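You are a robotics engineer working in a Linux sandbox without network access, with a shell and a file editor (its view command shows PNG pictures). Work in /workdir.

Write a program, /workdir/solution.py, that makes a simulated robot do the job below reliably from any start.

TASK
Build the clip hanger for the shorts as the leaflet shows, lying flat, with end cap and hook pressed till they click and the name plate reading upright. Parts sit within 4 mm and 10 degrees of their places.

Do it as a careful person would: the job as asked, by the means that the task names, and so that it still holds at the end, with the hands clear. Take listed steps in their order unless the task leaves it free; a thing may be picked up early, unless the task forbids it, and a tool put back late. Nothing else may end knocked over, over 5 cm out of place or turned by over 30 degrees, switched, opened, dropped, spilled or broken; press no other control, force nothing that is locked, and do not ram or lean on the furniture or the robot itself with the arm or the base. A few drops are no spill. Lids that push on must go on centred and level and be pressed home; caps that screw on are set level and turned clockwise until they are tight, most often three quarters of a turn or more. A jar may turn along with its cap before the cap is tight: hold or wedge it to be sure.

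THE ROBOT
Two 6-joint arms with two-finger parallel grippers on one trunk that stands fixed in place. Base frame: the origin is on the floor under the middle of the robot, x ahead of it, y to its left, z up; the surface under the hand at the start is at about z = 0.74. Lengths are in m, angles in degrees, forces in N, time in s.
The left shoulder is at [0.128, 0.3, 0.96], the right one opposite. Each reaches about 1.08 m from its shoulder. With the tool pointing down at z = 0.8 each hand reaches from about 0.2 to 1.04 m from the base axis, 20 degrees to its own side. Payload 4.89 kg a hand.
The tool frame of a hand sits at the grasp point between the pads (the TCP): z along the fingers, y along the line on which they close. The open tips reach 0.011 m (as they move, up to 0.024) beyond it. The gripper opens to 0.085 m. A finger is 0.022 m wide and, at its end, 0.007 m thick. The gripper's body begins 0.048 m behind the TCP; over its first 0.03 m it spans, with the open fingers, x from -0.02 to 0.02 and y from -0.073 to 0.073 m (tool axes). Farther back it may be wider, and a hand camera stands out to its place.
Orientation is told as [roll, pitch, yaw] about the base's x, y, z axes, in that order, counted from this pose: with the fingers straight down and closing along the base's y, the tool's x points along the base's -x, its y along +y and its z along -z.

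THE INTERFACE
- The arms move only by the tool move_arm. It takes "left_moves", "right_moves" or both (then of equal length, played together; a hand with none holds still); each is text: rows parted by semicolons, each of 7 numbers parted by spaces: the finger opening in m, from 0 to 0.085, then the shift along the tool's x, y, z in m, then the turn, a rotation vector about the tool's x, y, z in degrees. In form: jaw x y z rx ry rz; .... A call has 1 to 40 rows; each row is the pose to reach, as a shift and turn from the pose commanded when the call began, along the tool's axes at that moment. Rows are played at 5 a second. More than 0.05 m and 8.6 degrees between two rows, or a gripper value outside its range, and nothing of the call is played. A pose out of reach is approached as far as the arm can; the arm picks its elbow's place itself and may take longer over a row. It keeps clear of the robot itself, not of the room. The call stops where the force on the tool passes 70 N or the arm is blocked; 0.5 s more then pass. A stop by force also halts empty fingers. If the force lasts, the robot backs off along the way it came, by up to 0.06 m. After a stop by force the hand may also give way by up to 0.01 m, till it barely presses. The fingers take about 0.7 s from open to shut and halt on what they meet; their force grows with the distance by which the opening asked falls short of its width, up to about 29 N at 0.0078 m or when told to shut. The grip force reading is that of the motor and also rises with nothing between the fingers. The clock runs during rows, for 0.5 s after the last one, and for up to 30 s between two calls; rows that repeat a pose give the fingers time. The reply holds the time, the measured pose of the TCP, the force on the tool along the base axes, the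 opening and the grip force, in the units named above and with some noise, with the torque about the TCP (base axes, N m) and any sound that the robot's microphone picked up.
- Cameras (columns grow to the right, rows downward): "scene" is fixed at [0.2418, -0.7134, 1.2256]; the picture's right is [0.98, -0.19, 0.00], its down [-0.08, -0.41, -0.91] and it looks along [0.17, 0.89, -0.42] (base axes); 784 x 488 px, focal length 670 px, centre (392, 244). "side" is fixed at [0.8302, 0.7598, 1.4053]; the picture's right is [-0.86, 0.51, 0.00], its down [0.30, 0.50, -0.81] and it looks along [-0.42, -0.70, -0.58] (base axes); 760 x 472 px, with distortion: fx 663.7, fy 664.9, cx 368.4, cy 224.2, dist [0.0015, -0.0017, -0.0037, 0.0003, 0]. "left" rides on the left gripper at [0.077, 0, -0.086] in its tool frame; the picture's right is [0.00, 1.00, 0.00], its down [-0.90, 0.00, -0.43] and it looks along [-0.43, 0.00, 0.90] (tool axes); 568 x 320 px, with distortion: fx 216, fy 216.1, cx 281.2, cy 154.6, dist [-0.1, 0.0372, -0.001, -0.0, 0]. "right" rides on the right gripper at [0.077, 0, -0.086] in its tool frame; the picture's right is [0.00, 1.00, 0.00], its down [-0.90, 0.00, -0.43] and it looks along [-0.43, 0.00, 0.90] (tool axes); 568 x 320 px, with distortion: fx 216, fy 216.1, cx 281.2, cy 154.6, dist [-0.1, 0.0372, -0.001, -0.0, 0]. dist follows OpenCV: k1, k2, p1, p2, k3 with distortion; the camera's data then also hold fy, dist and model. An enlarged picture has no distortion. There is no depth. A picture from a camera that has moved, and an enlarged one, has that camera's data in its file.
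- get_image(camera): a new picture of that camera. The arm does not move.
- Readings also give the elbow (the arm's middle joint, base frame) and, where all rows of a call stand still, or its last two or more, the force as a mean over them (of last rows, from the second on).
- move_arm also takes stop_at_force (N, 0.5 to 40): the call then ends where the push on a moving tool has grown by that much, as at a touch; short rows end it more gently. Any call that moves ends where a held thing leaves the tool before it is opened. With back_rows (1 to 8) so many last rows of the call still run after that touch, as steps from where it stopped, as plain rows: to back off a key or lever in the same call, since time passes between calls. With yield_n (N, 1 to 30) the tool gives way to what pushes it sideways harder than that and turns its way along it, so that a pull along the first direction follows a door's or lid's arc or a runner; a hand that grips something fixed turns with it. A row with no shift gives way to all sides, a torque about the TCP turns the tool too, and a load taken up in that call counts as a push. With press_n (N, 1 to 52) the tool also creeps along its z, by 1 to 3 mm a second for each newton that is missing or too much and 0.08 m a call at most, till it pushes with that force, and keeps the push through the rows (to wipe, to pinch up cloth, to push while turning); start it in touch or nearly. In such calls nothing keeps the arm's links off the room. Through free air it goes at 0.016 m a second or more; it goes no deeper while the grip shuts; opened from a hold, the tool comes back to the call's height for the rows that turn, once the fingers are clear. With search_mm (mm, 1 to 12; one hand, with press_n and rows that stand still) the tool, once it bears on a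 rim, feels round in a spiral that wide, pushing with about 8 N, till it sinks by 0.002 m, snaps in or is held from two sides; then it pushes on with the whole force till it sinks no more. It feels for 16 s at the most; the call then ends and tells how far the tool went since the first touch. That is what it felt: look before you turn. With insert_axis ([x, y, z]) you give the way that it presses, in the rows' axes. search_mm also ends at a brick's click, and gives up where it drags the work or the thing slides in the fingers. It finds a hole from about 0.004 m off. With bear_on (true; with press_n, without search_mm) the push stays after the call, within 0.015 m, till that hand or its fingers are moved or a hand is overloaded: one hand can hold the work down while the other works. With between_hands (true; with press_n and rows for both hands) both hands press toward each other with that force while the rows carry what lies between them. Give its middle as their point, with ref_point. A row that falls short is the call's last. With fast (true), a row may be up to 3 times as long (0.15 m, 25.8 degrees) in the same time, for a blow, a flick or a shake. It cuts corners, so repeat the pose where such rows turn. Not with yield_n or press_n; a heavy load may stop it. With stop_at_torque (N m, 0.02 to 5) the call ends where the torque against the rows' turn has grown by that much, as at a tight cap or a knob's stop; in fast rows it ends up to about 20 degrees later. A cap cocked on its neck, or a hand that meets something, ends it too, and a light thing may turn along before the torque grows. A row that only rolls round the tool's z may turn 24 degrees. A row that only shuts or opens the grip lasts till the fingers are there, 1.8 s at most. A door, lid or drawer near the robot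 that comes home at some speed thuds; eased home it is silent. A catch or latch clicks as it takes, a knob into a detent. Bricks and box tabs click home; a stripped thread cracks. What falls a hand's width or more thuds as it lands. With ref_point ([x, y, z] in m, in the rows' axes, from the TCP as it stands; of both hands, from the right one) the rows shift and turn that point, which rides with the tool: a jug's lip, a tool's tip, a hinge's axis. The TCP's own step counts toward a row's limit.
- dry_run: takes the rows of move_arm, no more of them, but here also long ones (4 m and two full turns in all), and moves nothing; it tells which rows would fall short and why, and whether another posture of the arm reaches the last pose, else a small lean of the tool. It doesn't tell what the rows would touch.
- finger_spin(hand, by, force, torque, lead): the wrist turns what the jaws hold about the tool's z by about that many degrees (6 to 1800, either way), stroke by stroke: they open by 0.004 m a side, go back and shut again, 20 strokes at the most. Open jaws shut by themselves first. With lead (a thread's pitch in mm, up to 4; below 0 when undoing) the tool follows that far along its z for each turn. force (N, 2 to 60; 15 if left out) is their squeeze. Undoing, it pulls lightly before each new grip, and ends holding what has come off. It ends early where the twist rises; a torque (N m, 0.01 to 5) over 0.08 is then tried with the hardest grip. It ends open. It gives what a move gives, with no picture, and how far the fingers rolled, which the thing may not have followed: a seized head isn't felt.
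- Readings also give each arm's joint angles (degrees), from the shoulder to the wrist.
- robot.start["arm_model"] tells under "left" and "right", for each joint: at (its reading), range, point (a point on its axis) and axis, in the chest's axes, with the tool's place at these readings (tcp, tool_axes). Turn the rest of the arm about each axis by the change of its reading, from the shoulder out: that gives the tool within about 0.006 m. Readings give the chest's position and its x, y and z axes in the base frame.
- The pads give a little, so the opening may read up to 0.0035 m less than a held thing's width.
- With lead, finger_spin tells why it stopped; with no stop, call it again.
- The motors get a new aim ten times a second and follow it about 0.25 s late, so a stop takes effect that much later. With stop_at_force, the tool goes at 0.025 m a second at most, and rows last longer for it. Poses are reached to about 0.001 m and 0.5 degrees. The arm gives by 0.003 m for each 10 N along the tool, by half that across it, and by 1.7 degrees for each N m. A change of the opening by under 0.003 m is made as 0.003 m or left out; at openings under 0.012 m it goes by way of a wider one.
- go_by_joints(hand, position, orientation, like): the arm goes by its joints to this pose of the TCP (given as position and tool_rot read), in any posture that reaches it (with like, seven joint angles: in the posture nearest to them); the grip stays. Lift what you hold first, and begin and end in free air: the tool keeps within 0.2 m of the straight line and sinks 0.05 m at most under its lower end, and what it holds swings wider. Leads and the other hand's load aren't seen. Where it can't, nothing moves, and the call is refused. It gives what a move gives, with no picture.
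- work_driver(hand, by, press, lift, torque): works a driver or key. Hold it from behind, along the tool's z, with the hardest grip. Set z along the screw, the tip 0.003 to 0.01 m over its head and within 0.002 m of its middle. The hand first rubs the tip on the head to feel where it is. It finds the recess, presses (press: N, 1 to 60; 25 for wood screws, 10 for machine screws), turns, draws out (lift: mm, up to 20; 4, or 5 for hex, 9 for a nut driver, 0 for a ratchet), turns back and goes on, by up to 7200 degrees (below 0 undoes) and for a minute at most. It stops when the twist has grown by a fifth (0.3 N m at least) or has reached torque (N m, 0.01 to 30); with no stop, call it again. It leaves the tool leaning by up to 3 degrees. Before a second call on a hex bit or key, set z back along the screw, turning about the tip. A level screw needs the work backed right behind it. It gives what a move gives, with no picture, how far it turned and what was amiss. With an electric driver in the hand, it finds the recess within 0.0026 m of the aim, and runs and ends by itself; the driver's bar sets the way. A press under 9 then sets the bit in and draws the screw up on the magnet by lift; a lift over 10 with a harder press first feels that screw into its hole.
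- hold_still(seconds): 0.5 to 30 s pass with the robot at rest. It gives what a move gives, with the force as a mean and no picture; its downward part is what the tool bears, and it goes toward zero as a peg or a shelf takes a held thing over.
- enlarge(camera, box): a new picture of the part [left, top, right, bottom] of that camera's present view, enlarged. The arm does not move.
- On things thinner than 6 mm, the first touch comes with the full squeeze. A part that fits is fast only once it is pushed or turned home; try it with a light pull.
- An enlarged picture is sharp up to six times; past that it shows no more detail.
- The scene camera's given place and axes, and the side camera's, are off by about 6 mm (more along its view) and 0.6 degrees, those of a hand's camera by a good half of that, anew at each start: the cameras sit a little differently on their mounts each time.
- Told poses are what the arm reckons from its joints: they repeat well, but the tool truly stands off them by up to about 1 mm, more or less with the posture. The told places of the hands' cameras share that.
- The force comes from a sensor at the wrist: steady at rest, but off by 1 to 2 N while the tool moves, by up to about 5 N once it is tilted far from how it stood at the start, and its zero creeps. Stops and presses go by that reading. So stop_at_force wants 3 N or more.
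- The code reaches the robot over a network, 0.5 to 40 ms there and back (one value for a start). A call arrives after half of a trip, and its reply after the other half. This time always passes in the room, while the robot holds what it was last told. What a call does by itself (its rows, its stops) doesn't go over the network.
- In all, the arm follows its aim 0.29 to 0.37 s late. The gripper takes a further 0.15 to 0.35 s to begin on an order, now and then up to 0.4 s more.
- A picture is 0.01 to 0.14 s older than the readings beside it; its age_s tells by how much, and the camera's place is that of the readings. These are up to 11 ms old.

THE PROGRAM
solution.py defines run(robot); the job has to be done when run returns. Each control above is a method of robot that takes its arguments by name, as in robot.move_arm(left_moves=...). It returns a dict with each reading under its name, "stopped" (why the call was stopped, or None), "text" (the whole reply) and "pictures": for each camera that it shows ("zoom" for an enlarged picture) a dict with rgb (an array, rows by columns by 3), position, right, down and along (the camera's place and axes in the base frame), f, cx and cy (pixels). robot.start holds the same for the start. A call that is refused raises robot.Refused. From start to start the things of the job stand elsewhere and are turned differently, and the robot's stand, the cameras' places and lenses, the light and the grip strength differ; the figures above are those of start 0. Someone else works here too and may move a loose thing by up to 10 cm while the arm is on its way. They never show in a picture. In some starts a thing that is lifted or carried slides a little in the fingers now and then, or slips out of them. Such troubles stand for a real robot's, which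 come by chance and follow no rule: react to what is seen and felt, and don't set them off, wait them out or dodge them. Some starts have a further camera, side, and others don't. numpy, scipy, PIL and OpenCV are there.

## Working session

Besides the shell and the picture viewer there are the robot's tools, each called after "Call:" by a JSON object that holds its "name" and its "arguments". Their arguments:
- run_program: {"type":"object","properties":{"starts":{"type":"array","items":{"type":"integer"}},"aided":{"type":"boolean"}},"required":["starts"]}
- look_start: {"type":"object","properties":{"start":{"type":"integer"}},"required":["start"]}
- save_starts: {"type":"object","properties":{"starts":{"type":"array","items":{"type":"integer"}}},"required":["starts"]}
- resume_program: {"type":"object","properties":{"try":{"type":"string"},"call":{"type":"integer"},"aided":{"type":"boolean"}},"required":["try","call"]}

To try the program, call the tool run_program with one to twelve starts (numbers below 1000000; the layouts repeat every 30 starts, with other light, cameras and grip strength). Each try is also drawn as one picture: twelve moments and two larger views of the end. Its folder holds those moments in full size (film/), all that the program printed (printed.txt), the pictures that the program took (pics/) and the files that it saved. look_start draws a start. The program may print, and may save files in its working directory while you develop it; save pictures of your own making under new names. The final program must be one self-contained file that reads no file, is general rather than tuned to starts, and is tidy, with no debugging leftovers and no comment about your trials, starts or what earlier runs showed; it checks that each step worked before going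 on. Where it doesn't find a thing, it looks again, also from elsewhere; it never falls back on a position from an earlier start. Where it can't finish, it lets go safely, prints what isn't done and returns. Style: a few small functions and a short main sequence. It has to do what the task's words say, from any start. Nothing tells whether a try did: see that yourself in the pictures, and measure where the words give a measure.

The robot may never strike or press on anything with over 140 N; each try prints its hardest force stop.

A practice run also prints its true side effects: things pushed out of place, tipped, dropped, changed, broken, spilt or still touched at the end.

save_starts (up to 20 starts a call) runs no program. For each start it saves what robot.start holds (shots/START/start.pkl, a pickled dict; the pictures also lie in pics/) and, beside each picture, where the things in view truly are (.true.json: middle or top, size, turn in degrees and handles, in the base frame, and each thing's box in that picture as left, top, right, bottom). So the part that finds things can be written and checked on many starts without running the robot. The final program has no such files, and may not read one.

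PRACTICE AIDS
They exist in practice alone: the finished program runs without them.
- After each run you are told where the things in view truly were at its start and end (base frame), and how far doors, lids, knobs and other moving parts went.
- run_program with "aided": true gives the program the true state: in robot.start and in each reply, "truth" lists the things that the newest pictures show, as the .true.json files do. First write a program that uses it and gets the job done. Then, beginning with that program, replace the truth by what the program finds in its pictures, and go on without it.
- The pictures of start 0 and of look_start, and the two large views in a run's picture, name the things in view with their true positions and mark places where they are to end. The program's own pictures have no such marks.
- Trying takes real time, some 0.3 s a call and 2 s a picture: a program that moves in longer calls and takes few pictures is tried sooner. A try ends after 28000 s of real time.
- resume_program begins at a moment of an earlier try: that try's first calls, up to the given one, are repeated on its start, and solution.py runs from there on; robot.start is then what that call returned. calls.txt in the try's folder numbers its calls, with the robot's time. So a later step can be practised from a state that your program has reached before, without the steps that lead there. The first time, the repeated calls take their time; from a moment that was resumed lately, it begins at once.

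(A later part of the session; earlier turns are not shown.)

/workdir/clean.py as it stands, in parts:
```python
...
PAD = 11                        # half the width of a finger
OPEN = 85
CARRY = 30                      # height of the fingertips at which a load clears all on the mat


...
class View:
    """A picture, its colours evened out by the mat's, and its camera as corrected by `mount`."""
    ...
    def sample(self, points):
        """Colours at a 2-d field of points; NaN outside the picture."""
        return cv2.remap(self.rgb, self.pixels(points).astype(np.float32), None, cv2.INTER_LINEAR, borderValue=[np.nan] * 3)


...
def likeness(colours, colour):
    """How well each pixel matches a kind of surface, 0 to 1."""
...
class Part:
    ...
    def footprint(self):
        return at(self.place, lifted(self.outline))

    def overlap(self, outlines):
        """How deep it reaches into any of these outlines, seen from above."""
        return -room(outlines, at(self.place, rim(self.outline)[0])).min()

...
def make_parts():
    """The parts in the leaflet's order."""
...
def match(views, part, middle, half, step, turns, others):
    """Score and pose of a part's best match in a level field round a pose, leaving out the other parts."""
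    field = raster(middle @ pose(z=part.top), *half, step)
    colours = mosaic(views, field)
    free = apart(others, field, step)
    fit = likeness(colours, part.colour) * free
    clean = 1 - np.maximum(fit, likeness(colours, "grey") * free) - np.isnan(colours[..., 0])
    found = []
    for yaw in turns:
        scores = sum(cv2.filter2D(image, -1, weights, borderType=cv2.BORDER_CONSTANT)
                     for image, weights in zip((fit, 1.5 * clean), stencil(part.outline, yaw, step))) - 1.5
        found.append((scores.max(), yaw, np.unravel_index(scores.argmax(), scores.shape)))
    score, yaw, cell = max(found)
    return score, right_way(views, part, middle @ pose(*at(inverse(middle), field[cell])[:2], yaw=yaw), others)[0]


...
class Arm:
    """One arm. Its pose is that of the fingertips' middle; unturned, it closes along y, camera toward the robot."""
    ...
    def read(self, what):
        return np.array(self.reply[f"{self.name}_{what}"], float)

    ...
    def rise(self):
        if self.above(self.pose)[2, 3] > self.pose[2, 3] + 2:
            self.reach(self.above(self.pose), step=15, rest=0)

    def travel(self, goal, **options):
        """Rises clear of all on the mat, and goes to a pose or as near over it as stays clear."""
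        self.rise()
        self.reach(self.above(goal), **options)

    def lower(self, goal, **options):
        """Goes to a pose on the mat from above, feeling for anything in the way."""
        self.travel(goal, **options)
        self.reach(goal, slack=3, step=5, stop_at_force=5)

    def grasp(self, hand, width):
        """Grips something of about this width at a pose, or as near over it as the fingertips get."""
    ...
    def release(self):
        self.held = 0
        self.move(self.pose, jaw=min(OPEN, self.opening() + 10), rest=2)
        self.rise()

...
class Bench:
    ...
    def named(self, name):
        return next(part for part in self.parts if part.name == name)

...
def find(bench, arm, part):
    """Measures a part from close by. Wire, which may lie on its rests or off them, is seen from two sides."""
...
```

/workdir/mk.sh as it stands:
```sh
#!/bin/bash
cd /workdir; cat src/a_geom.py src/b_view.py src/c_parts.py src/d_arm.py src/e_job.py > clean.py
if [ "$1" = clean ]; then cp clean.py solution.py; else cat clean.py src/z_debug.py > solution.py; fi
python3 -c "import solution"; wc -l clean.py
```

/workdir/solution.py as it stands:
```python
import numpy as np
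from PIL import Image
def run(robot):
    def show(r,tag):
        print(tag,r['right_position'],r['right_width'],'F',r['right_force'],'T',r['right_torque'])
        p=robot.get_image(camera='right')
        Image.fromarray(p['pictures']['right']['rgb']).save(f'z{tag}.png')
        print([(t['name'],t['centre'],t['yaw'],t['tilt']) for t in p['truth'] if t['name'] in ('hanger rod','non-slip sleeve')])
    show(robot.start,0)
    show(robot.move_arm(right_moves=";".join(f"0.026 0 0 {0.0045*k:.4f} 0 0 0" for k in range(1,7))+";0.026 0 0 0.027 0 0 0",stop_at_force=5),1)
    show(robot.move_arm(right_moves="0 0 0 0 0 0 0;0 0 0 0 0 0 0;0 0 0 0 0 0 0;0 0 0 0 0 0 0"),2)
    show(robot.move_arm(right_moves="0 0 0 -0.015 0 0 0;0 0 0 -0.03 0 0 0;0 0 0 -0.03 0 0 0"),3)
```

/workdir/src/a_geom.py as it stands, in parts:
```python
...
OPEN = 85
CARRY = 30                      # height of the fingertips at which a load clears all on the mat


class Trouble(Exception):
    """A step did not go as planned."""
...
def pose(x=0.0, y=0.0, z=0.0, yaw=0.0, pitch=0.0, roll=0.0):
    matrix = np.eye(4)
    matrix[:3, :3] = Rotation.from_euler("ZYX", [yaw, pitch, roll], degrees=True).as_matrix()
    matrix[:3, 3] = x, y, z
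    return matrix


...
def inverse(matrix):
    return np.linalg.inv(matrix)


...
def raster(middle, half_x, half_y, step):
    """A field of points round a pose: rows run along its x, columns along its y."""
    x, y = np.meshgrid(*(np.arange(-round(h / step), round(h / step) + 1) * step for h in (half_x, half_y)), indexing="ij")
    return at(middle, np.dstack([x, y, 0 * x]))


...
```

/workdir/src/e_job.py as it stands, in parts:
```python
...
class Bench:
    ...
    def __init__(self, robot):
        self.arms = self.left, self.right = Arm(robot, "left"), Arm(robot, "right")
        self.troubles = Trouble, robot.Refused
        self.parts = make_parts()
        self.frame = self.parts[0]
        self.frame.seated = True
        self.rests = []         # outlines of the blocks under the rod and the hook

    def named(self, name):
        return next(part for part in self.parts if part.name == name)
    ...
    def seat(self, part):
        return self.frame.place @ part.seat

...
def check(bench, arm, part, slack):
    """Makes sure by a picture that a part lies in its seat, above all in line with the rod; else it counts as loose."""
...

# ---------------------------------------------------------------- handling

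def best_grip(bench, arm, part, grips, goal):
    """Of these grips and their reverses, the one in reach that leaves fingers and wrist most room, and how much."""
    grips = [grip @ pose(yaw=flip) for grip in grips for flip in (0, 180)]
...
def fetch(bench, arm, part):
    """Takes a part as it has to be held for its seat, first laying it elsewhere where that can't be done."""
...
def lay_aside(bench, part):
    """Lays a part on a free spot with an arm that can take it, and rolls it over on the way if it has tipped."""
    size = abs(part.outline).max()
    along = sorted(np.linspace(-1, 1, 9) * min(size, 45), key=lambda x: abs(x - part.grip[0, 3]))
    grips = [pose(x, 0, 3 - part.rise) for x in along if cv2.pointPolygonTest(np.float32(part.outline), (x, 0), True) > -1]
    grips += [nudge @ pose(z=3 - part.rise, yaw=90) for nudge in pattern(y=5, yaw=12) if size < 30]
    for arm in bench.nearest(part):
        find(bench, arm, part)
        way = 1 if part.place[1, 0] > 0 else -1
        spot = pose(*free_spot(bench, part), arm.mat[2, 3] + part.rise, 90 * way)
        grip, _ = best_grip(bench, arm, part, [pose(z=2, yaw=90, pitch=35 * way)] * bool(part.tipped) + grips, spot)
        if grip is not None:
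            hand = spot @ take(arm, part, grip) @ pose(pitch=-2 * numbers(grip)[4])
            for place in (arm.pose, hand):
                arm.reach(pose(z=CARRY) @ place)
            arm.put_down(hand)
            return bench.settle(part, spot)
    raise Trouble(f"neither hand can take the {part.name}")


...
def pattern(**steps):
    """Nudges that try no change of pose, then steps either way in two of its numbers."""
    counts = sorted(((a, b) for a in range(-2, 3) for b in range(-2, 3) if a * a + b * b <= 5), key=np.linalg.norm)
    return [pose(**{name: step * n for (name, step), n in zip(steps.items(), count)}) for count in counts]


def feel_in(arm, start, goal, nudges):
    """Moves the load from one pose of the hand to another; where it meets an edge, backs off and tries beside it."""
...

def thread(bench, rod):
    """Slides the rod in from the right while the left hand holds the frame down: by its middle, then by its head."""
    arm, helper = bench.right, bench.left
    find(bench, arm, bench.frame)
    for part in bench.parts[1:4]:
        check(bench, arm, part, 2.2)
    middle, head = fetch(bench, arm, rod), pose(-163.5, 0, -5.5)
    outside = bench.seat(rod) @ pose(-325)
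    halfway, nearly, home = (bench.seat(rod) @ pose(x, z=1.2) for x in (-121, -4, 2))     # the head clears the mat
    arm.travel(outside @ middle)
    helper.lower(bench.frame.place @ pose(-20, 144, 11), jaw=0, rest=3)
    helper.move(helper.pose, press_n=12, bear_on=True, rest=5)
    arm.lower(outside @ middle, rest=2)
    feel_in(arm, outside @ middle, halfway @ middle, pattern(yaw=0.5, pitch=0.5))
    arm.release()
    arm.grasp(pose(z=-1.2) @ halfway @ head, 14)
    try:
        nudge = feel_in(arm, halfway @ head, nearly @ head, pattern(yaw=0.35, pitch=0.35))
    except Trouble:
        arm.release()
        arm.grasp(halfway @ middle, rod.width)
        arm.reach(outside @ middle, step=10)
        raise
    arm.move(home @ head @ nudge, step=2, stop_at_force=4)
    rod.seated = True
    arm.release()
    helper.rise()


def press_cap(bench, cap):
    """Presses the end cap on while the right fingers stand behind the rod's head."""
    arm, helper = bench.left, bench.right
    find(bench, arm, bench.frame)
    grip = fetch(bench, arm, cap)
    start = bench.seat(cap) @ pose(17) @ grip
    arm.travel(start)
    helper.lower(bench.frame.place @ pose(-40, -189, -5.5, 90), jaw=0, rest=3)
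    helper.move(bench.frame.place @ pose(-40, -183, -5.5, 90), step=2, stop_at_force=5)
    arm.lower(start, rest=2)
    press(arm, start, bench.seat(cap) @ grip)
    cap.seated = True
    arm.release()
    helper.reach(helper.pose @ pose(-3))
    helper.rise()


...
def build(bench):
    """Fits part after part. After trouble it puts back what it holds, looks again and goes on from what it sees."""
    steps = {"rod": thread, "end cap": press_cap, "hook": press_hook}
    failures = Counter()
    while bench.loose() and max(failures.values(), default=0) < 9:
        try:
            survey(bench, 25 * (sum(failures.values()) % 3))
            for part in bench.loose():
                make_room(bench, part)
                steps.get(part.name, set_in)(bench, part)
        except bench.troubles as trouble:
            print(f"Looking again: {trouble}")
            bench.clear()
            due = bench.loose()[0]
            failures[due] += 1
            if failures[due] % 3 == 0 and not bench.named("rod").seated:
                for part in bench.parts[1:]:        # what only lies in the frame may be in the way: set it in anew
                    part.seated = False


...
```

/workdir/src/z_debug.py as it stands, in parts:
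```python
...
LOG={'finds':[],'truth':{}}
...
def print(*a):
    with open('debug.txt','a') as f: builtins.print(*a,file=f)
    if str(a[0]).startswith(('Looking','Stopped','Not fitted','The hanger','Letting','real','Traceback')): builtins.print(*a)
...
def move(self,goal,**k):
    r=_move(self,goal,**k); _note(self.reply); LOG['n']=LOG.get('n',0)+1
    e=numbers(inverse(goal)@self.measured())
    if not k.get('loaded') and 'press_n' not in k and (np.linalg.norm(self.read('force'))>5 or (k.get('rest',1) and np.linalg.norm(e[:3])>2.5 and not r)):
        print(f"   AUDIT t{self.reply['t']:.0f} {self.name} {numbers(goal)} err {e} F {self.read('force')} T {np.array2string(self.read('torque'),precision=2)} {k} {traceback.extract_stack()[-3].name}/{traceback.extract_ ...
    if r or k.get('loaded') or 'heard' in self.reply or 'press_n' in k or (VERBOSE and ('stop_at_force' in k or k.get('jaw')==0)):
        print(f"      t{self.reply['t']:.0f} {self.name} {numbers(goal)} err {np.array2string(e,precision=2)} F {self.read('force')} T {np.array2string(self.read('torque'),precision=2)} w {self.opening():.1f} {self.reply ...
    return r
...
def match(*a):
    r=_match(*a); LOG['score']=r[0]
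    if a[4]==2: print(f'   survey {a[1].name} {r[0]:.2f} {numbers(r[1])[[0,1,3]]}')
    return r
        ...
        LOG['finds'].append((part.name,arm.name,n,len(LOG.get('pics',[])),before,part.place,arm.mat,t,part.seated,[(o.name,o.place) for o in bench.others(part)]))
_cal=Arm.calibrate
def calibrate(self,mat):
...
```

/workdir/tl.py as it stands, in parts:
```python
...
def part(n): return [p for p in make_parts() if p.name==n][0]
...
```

```bash
cd /workdir && python3 - <<'EOF'
import glob,re,collections
for f in sorted(glob.glob('runs/0[23]*_start*/debug.txt')):
    if f<'runs/024': continue
    L=open(f).read().split('\n')
    blocks=[];cur=None
    for l in L:
        if l.startswith('thread'): cur=[l]; blocks.append(cur)
        elif l.startswith(('press_cap','survey','set_in')): cur=None
        elif cur is not None: cur.append(l)
    for b in blocks:
        mv=[l for l in b if re.match(r'\s+t\d+ right',l)]
        tr=[l for l in b if l.startswith('Looking')]
        hd=[i for i,l in enumerate(b) if re.match(r'\s+t\d+ left',l)]
        after=[l for l in b[hd[-1]:] if re.match(r'\s+t\d+ right',l)] if hd else []
        if tr:
            if hd: print(f.split('/')[1],'TROUBLE after hold',len(after),tr[0][:70])
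        elif after:
            e=re.search(r'err \[([^\]]*)\]',after[-1]).group(1).split()
            ws=[re.search(r' w ([\d.]+)',l).group(1) for l in after]
            if len(after)>6 or not -3<float(e[0])<-0.3: print(f.split('/')[1],len(after),e[0],ws[-1],'stopped' in after[-1])
EOF
grep -h -A3 "set_in sleeve" runs/0[23]*_start*/debug.txt | grep -c lay_aside; grep -l "lay_aside sleeve" runs/03*_start*/debug.txt
```

```text
024_start0 12 -2.12 13.9 True
024_start10 7 -1.84 14.1 True
024_start13 12 -5.75 14.1 True
024_start17 TROUBLE after hold 24 Looking again: the part does not go in
024_start18 17 -0.86 14.1 False
024_start8 11 -1.05 14.0 False
026_start17 6 -0.23 14.1 False
026_start18 6 -0.07 14.1 False
027_start14 8 -0.36 14.0 False
028_start32 6 -0.11 13.9 False
028_start35 7 -0.37 14.0 False
028_start46 8 -0.43 13.9 False
029_start38 7 -1.7 14.0 True
029_start47 TROUBLE after hold 24 Looking again: the part does not go in
032_start105 6 -0.04 14.0 False
032_start135 6 -0.02 13.9 False
033_start123 TROUBLE after hold 4 Looking again: the right hand missed its grip
033_start123 TROUBLE after hold 23 Looking again: the part does not go in
033_start124 7 -1.15 13.9 False
2
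runs/030_start65/debug.txt
runs/033_start123/debug.txt
```

```bash
cd /workdir && python3 - <<'EOF'
p='src/c_parts.py'; s=open(p).read()
s=s.replace('''    found = []
    for yaw in turns:''','''    fit += UNSEEN * ~free * (part.colour == "metal")        # wire that runs onto another part may go on there
    found = []
    for yaw in turns:''')
open(p,'w').write(s)
p='src/a_geom.py'; s=open(p).read()
s=s.replace("OPEN = 85\n","OPEN = 85\nUNSEEN = 0.3\n")
open(p,'w').write(s)
EOF
./mk.sh; cat > t25.py <<'EOF'
import pickle,glob,sys,numpy as np
import clean as C
np.set_printoptions(suppress=True,precision=1,linewidth=200)
class A:
    side=1
    def __init__(s,views,mat): s.views=list(views); s.mat=mat
    def look(s,*a): return s.views.pop(0)
class B(C.Bench):
    def __init__(s):
        s.parts=C.make_parts(); s.frame=s.parts[0]; s.rests=[]
    def alone(s,a): return a
for f in sorted(glob.glob('runs/0[23]*/log.pkl')):
    if f<'runs/027': continue
    L=pickle.load(open(f,'rb'))
    for name,arm,n0,n1,before,place,mat,t,seated,others in L['finds']:
        if name not in ('rod','hook') or t is None or n1-n0!=2: continue
        b=B(); part=b.named(name)
        for n,p in others: b.named(n).place=p
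        part.place=before
        if part.overlap([o.footprint() for o in b.others(part) if o.colour!='wood'])<-8: continue
        out=[]
        for u in (0,0.3,0.5):
            C.UNSEEN=u; part.place=before
            a=A([C.View(p,m) for p,m in L['pics'][n0:n1]],mat)
            try: C.find(b,a,part); out.append((part.place[:3,3]-1000*np.array(t['centre']))@part.place[:3,:3])
            except C.Trouble: out.append('lost')
        print(f.split('/')[1],name,n0,*out,flush=True)
EOF
timeout 570 python3 t25.py
```

```text
883 clean.py
027_start17 rod 52 [1.4 0.7 0.3] [1.4 0.7 0.3] [1.4 0.7 0.3]
028_start37 rod 54 [ 1.4 -0.5  0.2] [55.9 -0.5  0.1] [55.9 -0.5  0.1]
028_start39 rod 65 [-0.2  0.3 -0. ] [-0.2  0.3 -0. ] [-0.2  0.3 -0. ]
029_start39 rod 56 [-0.3 -0.1  0.1] [-0.3 -0.1  0.1] [-0.3 -0.1  0.1]
029_start40 rod 85 [-1.2 -0.7  0.5] [-1.2 -0.7  0.5] [-1.2 -0.7  0.5]
029_start46 rod 67 [ 0.8 -0.1  0.5] [ 0.8 -0.1  0.5] [ 0.8 -0.1  0.5]
029_start47 rod 57 [29.6 -0.6  0. ] [1.  0.7 0.1] [-7.6  0.6  0. ]
029_start47 rod 69 [15.  -0.7  0.7] [15.1 -0.7  0.7] [15.  -0.7  0.7]
033_start123 rod 50 [39.1 -1.   0.1] [39.1 -1.   0.1] [34.6 -0.9  0.1]
033_start123 rod 60 [ 0.1 -1.   0.2] [ 0.1 -1.   0.2] [ 0.1 -1.   0.2]
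033_start123 rod 68 lost lost lost
```

```bash
cd /workdir && python3 - <<'EOF'
p='src/c_parts.py'; s=open(p).read()
s=s.replace('''    fit += UNSEEN * ~free * (part.colour == "metal")        # wire that runs onto another part may go on there
''','')
open(p,'w').write(s)
p='src/a_geom.py'; s=open(p).read()
s=s.replace("UNSEEN = 0.3\n","")
s=s.replace("CARRY = 30                      # height of the fingertips at which a load clears all on the mat\n",
"CARRY = 30                      # height of the fingertips at which a load clears all on the mat\nOUTSIDE, HALFWAY = 325, 121     # how far the rod is short of home before it goes in, and when the grip is changed\n")
open(p,'w').write(s)

p='src/e_job.py'; s=open(p).read()
s=s.replace('''        self.rests = []         # outlines of the blocks under the rod and the hook
''','''        self.rests = []         # outlines of the blocks under the rod and the hook
        self.threaded = False   # whether the rod was let go of in the frame
''')
s=s.replace('''    along = sorted(np.linspace(-1, 1, 9) * min(size, 45), key=lambda x: abs(x - part.grip[0, 3]))
    grips = [pose(x, 0, 3 - part.rise) for x in along if cv2.pointPolygonTest(np.float32(part.outline), (x, 0), True) > -1]
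''','''    along = sorted(np.linspace(-1, 1, 15) * min(size, 105), key=lambda x: abs(x - part.grip[0, 3]))
    grips = [pose(x, y, 3 - part.rise) for x in along for y in (0, -3, 3)
             if cv2.pointPolygonTest(np.float32(part.outline), (x, 0), True) > -1]
''')
s=s.replace('''

# ---------------------------------------------------------------- handling
''','''

def shortfall(bench):
    """How far the rod is short of home, by how far its wire reaches from the frame's hole; OUTSIDE if it isn't in it."""
    view = bench.right.look(bench.frame.place @ pose(-40, -250), (25, 250), (0, 0, 230))
    metal = likeness(view.sample(raster(bench.frame.place @ pose(-40, -328, yaw=-90), 175, 12, 1)), "metal")
    reach = np.argmax(np.cumsum(metal[:, 10:15].max(axis=1) - metal[:, [0, -1]].min(axis=1) - 0.5))
    return reach - 21 if 10 < reach < OUTSIDE + 10 else OUTSIDE


# ---------------------------------------------------------------- handling
''')
old=s[s.index("def thread("):s.index("def press_cap")]
new='''def hold_down(bench):
    """The left fingers press the frame's left end to the mat."""
    bench.left.lower(bench.frame.place @ pose(-20, 144, 11), jaw=0, rest=3)
    bench.left.move(bench.left.pose, press_n=12, bear_on=True, rest=5)


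def rod_at(bench, short):
    """The rod's pose this far short of home, a little high so that its head clears the mat."""
    return bench.seat(bench.named("rod")) @ pose(-short, z=1.2)


def start_rod(bench, rod):
    """Takes the rod by its middle, and feels it in halfway."""
    arm = bench.right
    for part in bench.parts[1:4]:
        check(bench, arm, part, 2.2)
    middle = fetch(bench, arm, rod)
    start = pose(z=-1.2) @ rod_at(bench, OUTSIDE) @ middle
    arm.travel(start)
    hold_down(bench)
    arm.lower(start, rest=2)
    try:
        feel_in(arm, start, rod_at(bench, HALFWAY) @ middle, pattern(yaw=0.5, pitch=0.5))
        arm.release()
    finally:
        bench.threaded = not arm.held


def push_rod(bench, rod, short):
    """Pushes the rod home by its head. If it won't go, draws it out again."""
    arm, head = bench.right, pose(-163.5, 0, -5.5)
    arm.grasp(pose(z=-1.2) @ rod_at(bench, short) @ head, 14)
    try:
        nudge = feel_in(arm, rod_at(bench, max(short, HALFWAY)) @ head, rod_at(bench, 4) @ head, pattern(yaw=0.35, pitch=0.35))
    except Trouble:
        if arm.held:
            arm.release()
            arm.grasp(rod_at(bench, HALFWAY) @ rod.grip, rod.width)
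            arm.reach(rod_at(bench, OUTSIDE) @ rod.grip, step=10)
            bench.threaded = False
        raise
    arm.move(rod_at(bench, -2) @ head @ nudge, step=2, stop_at_force=4)
    arm.release()


def thread(bench, rod):
    """Slides the rod in from the right, or on from where it was left, while the left hand holds the frame down."""
    find(bench, bench.right, bench.frame)
    short = shortfall(bench) if bench.threaded else OUTSIDE
    bench.threaded = short < OUTSIDE
    if bench.threaded:
        hold_down(bench)
    else:
        start_rod(bench, rod)
    push_rod(bench, rod, HALFWAY if short == OUTSIDE else short)
    bench.left.rise()
    if shortfall(bench) > 7:
        raise Trouble("the rod is not home")
    rod.seated = True


'''
s=s.replace(old,new)
s=s.replace('''and not bench.named("rod").seated:''','''and not bench.threaded:''')
s=s.replace("pose(-40, -189, -5.5, 90)","pose(-40, -193, -5.5, 90)").replace("helper.reach(helper.pose @ pose(-3))","helper.reach(helper.pose @ pose(-3))")
open(p,'w').write(s)

p='src/z_debug.py'; s=open(p).read()
s=s.replace("_cal=Arm.calibrate","""_sf=shortfall
def shortfall(bench):
    r=_sf(bench); t=[t for t in LOG.get('last',[]) if t['name']=='hanger rod']
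    tr=-(inverse(bench.frame.place@bench.named('rod').seat)@np.append(1000*np.array(t[0]['centre']),1))[0] if t else None
    print(f"  shortfall pic {len(LOG['pics'])-1} {r} true {tr}"); LOG.setdefault('short',[]).append((len(LOG['pics'])-1,bench.frame.place,r,tr)); return r
_cal=Arm.calibrate""")
open(p,'w').write(s)
EOF
./mk.sh; sed -n '/^def lay_aside/,/^def make_room/p' src/e_job.py
```

```text
924 clean.py
def lay_aside(bench, part):
    """Lays a part on a free spot with an arm that can take it, and rolls it over on the way if it has tipped."""
    size = abs(part.outline).max()
    along = sorted(np.linspace(-1, 1, 15) * min(size, 105), key=lambda x: abs(x - part.grip[0, 3]))
    grips = [pose(x, y, 3 - part.rise) for x in along for y in (0, -3, 3)
             if cv2.pointPolygonTest(np.float32(part.outline), (x, 0), True) > -1]
    grips += [nudge @ pose(z=3 - part.rise, yaw=90) for nudge in pattern(y=5, yaw=12) if size < 30]
    for arm in bench.nearest(part):
        find(bench, arm, part)
        way = 1 if part.place[1, 0] > 0 else -1
        spot = pose(*free_spot(bench, part), arm.mat[2, 3] + part.rise, 90 * way)
        grip, _ = best_grip(bench, arm, part, [pose(z=2, yaw=90, pitch=35 * way)] * bool(part.tipped) + grips, spot)
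        if grip is not None:
            hand = spot @ take(arm, part, grip) @ pose(pitch=-2 * numbers(grip)[4])
            for place in (arm.pose, hand):
                arm.reach(pose(z=CARRY) @ place)
            arm.put_down(hand)
            return bench.settle(part, spot)
    raise Trouble(f"neither hand can take the {part.name}")


def make_room(bench, part):
```

```bash
cd /workdir; ls; cat mk.sh; wc -l src/*.py clean.py solution.py
```

```text
cal0_left.npy
cal0_right.npy
clean.py
gcal.py
gcal2.py
lib0.py
meas.py
meas2.py
mk.sh
mont.py
mp.py
old
pics
runs
shots
solution.py
src
start0
t1.py
t10.py
t11.py
t12.py
t13.py
t14.py
t15.py
t16.py
t17.py
t18.py
t19.py
t2.py
t20.py
t21.py
t22.py
t23.py
t24.py
t25.py
t3.py
t4.py
t5.py
t6.py
t7.py
t8.py
t9.py
tl.py
#!/bin/bash
cd /workdir; cat src/a_geom.py src/b_view.py src/c_parts.py src/d_arm.py src/e_job.py > clean.py
if [ "$1" = clean ]; then cp clean.py solution.py; else cat clean.py src/z_debug.py > solution.py; fi
python3 -c "import solution"; wc -l clean.py
   108 src/a_geom.py
    97 src/b_view.py
   160 src/c_parts.py
   174 src/d_arm.py
   385 src/e_job.py
    32 src/t_drop.py
    21 src/t_near.py
    26 src/t_play.py
    13 src/t_reach.py
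    20 src/t_tip.py
    81 src/z_debug.py
   924 clean.py
  1005 solution.py
  3046 total
```

```bash
cd /workdir; cat src/a_geom.py src/b_view.py
```

```text
"""Builds the clip hanger of the leaflet, lying flat on the green mat.

Lengths are in mm and angles in degrees. A pose is a 4 x 4 matrix. The frame's own x points
to the hook and its y to the end cap; every other part is gripped across its own y.
"""
from collections import Counter
from contextlib import suppress
from dataclasses import dataclass

import cv2
import numpy as np
from scipy.ndimage import gaussian_filter, gaussian_filter1d
from scipy.optimize import least_squares
from scipy.spatial.transform import Rotation

TABLE = 740                     # about where the work surface is
MAT = (210, 340, 6)             # half depth, half width and thickness of the mat
MAT_RGB = np.array([75.0, 115.0, 95.0])
GRID = 20                       # spacing of the lines on the mat
CONTRAST = np.array([[0.3, 1, 0], [0.4, -1, 1], [0.3, 0, -1]])   # brightness and two colour differences
TIP = 24                        # from the TCP to the tips of nearly shut fingers
PAD = 11                        # half the width of a finger
OPEN = 85
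CARRY = 30                      # height of the fingertips at which a load clears all on the mat
OUTSIDE, HALFWAY = 325, 121     # how far the rod is short of home before it goes in, and when the grip is changed


class Trouble(Exception):
    """A step did not go as planned."""


# ---------------------------------------------------------------- geometry

def pose(x=0.0, y=0.0, z=0.0, yaw=0.0, pitch=0.0, roll=0.0):
    matrix = np.eye(4)
    matrix[:3, :3] = Rotation.from_euler("ZYX", [yaw, pitch, roll], degrees=True).as_matrix()
    matrix[:3, 3] = x, y, z
    return matrix


def numbers(matrix):
    """The x, y, z, yaw, pitch and roll of a pose."""
    return np.append(matrix[:3, 3], Rotation.from_matrix(matrix[:3, :3]).as_euler("ZYX", degrees=True))


def inverse(matrix):
    return np.linalg.inv(matrix)


def at(matrix, points):
    """Points given in a pose's own axes, in the outer ones."""
    return np.asarray(points, float) @ matrix[:3, :3].T + matrix[:3, 3]


def wrap(angle, period=360):
    return (angle + period / 2) % period - period / 2


def box(x0, x1, y0, y1):
    """Corners, counterclockwise as in all outlines."""
    return np.array([(x0, y0), (x1, y0), (x1, y1), (x0, y1)], float)


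def mirrored(*corners):
    """The outline whose half on the -y side has these corners."""
    return np.array([*corners, *[(x, -y) for x, y in corners[::-1]]], float)


def wire(half, *path):
    """The outline of a band of this half width along a path."""
    path = np.array(path, float)
    steps = np.diff(path, axis=0)
    sides = steps[:, ::-1] * [1, -1] / np.linalg.norm(steps, axis=1)[:, None]
    mitre = np.vstack([sides[:1], sides]) + np.vstack([sides, sides[-1:]])
    mitre *= 2 * half / (mitre ** 2).sum(axis=1)[:, None]
    return np.vstack([path + mitre, (path - mitre)[::-1]])


def lifted(points, z=0.0):
    return np.insert(np.asarray(points, float), 2, z, axis=-1)


def rim(outline, z=0.0):
    """Points along an outline, about 1 mm apart, and the outward normals there."""
    points, normals = [], []
    for start, end in zip(outline, np.roll(outline, -1, axis=0)):
        length = np.linalg.norm(end - start)
        for share in (np.arange(int(length)) + 0.5) / max(int(length), 1):
            points.append(start + share * (end - start))
            normals.append((end - start)[::-1] * [1, -1] / length)
    return lifted(points, z), lifted(normals)


def raster(middle, half_x, half_y, step):
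    """A field of points round a pose: rows run along its x, columns along its y."""
    x, y = np.meshgrid(*(np.arange(-round(h / step), round(h / step) + 1) * step for h in (half_x, half_y)), indexing="ij")
    return at(middle, np.dstack([x, y, 0 * x]))


def room(outlines, points):
    """How far each point lies outside all of the outlines, seen from above; within one, that is below 0."""
    corner = np.array([-200, -1000])
    free = np.ones((2000, 1600), np.uint8)
    for outline in outlines:
        cv2.fillPoly(free, [np.int32(np.round(outline[:, :2] - corner))], 0)
    x, y = np.moveaxis(np.int32(np.round(np.clip(points[..., :2] - corner, 0, [1599, 1999]))), -1, 0)
    return (cv2.distanceTransform(free, cv2.DIST_L2, 5) - cv2.distanceTransform(1 - free, cv2.DIST_L2, 5))[y, x]


# ---------------------------------------------------------------- pictures

class View:
    """A picture, its colours evened out by the mat's, and its camera as corrected by `mount`."""

    def __init__(self, picture, mount=np.eye(4)):
        rgb = picture["rgb"].astype(np.float32)
        green = (rgb[..., 1] > 1.15 * rgb[..., 0] + 3) & (rgb[..., 1] > rgb[..., 2])
        self.rgb = rgb * (MAT_RGB / np.median(rgb[green], axis=0)).astype(np.float32) if green.mean() > 0.03 else rgb
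        self.focal, self.centre = picture["f"], np.array([picture["cx"], picture["cy"]])
        self.told = pose(*1000 * np.array(picture["position"]))
        self.told[:3, :3] = Rotation.from_matrix(np.transpose([picture[k] for k in ("right", "down", "along")])).as_matrix()
        self.correct(mount)

    def correct(self, mount):
        self.camera = self.told @ mount
        self.eye = self.camera[:3, 3]
        return self

    def pixels(self, points):
        rays = (points - self.eye) @ self.camera[:3, :3]
        return self.centre + self.focal * rays[..., :2] / rays[..., 2:]

    def ground(self, pixels, z):
        rays = lifted((pixels - self.centre) / self.focal, 1) @ self.camera[:3, :3].T
        return self.eye + rays * (z - self.eye[2]) / rays[..., 2:]

    def sample(self, points):
        """Colours at a 2-d field of points; NaN outside the picture."""
        return cv2.remap(self.rgb, self.pixels(points).astype(np.float32), None, cv2.INTER_LINEAR, borderValue=[np.nan] * 3)


def mosaic(views, points):
    """Colours at the points, each from the view that looks most straight down on it."""
    colours = np.array([view.sample(points) for view in views])
    slant = np.array([np.linalg.norm(points - view.eye, axis=-1) for view in views]) + 1e4 * np.isnan(colours[..., 0])
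    return np.take_along_axis(colours, slant.argmin(axis=0)[None, ..., None], 0)[0]


def likeness(colours, colour):
    """How well each pixel matches a kind of surface, 0 to 1."""
    r, g, b = np.moveaxis(np.log(colours + 8), -1, 0)

    def over(value, limit, soft):
        return np.nan_to_num(np.clip((value - limit) / soft + 0.5, 0, 1))

    grey = over(r - g, -0.13, 0.12) * over(b - r, -0.14, 0.08) * over(r - b, -0.25, 0.1)
    return {"mat": over(g - r, 0.13, 0.12) * over(g - b, 0.02, 0.06),
            "wood": over(r - b, 0.42, 0.2) * over(g - r, -0.6, 0.1),
            "red": over(r - g, 0.7, 0.2),
            "blue": over(b - g, 0.13, 0.1) * over(b - r, 0.25, 0.1),
            "grey": grey,
            "black": grey * over(-g, -4.65, 0.3),
            "metal": grey * over(g, 4.4, 0.3)}[colour].astype(np.float32)


def grid_lines(view, mat):
    """Pixels on the mat's printed lines: those across its x, and those across its y."""
    middle = view.ground(np.array(view.rgb.shape[1::-1]) / 2, mat[2, 3])
    step = 0.25
    points = raster(pose(*middle, numbers(mat)[3]), 100, 100, step)
    colours = np.nan_to_num(view.sample(points))
    bare = cv2.erode(likeness(cv2.blur(colours, (9, 9)), "mat"), np.ones((21, 21))) > 0.5
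    light = np.log(colours.sum(axis=-1) + 10)
    for axis, (image, mask, field) in enumerate([(light, bare, points), (light.T, bare.T, points.swapaxes(0, 1))]):
        strips = gaussian_filter1d(gaussian_filter1d(image, 8, axis=1)[:, ::16], 2, axis=0)
        flanks = np.maximum(np.roll(strips, 7, axis=0), np.roll(strips, -7, axis=0))
        before, here, after = strips[:-2], strips[1:-1], strips[2:]
        peak = (here > before) & (here >= after) & (mask[:, ::16] & (strips > flanks + 0.02))[1:-1]
        shift = (before - after)[peak] / (before - 2 * here + after)[peak] / 2
        yield view.pixels(field[1:-1, ::16][peak] + np.outer(shift * step, mat[:3, axis]))


def fit_mount(views, mat):
    """The camera's error on its mount and the mat's pose that put all views' lines on one grid, and how nearly."""
    lines = [list(grid_lines(view, mat)) for view in views]

    def across(guess):
        mount, plane = pose(*guess[:6]), mat @ pose(0, 0, *guess[6:8])
        return [np.concatenate([view.correct(mount).ground(seen[axis], plane[2, 3]) - plane[:3, 3]
                                for view, seen in zip(views, lines)]) @ plane[:3, axis] for axis in (0, 1)]

    def phases(guess):
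        return np.array([np.exp(2j * np.pi * values / GRID).mean() for values in across(guess)])

    def misfit(guess, scale):
        off = np.concatenate([wrap(values - start, GRID) for values, start in zip(across(guess), guess[8:])])
        return np.append(scale * np.arctan(off / scale), guess[:8] / [5, 5, 5, 0.5, 0.5, 0.5, 5, 5])

    shifts = [np.array([a, b, 0, 0, 0, 0, 0, 0]) for a in range(-12, 13, 2) for b in range(-12, 13, 2)]
    guess = max(shifts, key=lambda shift: abs(phases(shift)).sum() - shift @ shift / 1000)
    guess = np.append(guess, np.angle(phases(guess)) / (2 * np.pi) * GRID)
    for scale in (3, 1, 0.4):
        guess = least_squares(misfit, guess, args=(scale,)).x
    return pose(*guess[:6]), mat @ pose(0, 0, *guess[6:8]), np.median(abs(misfit(guess, 10)))
```

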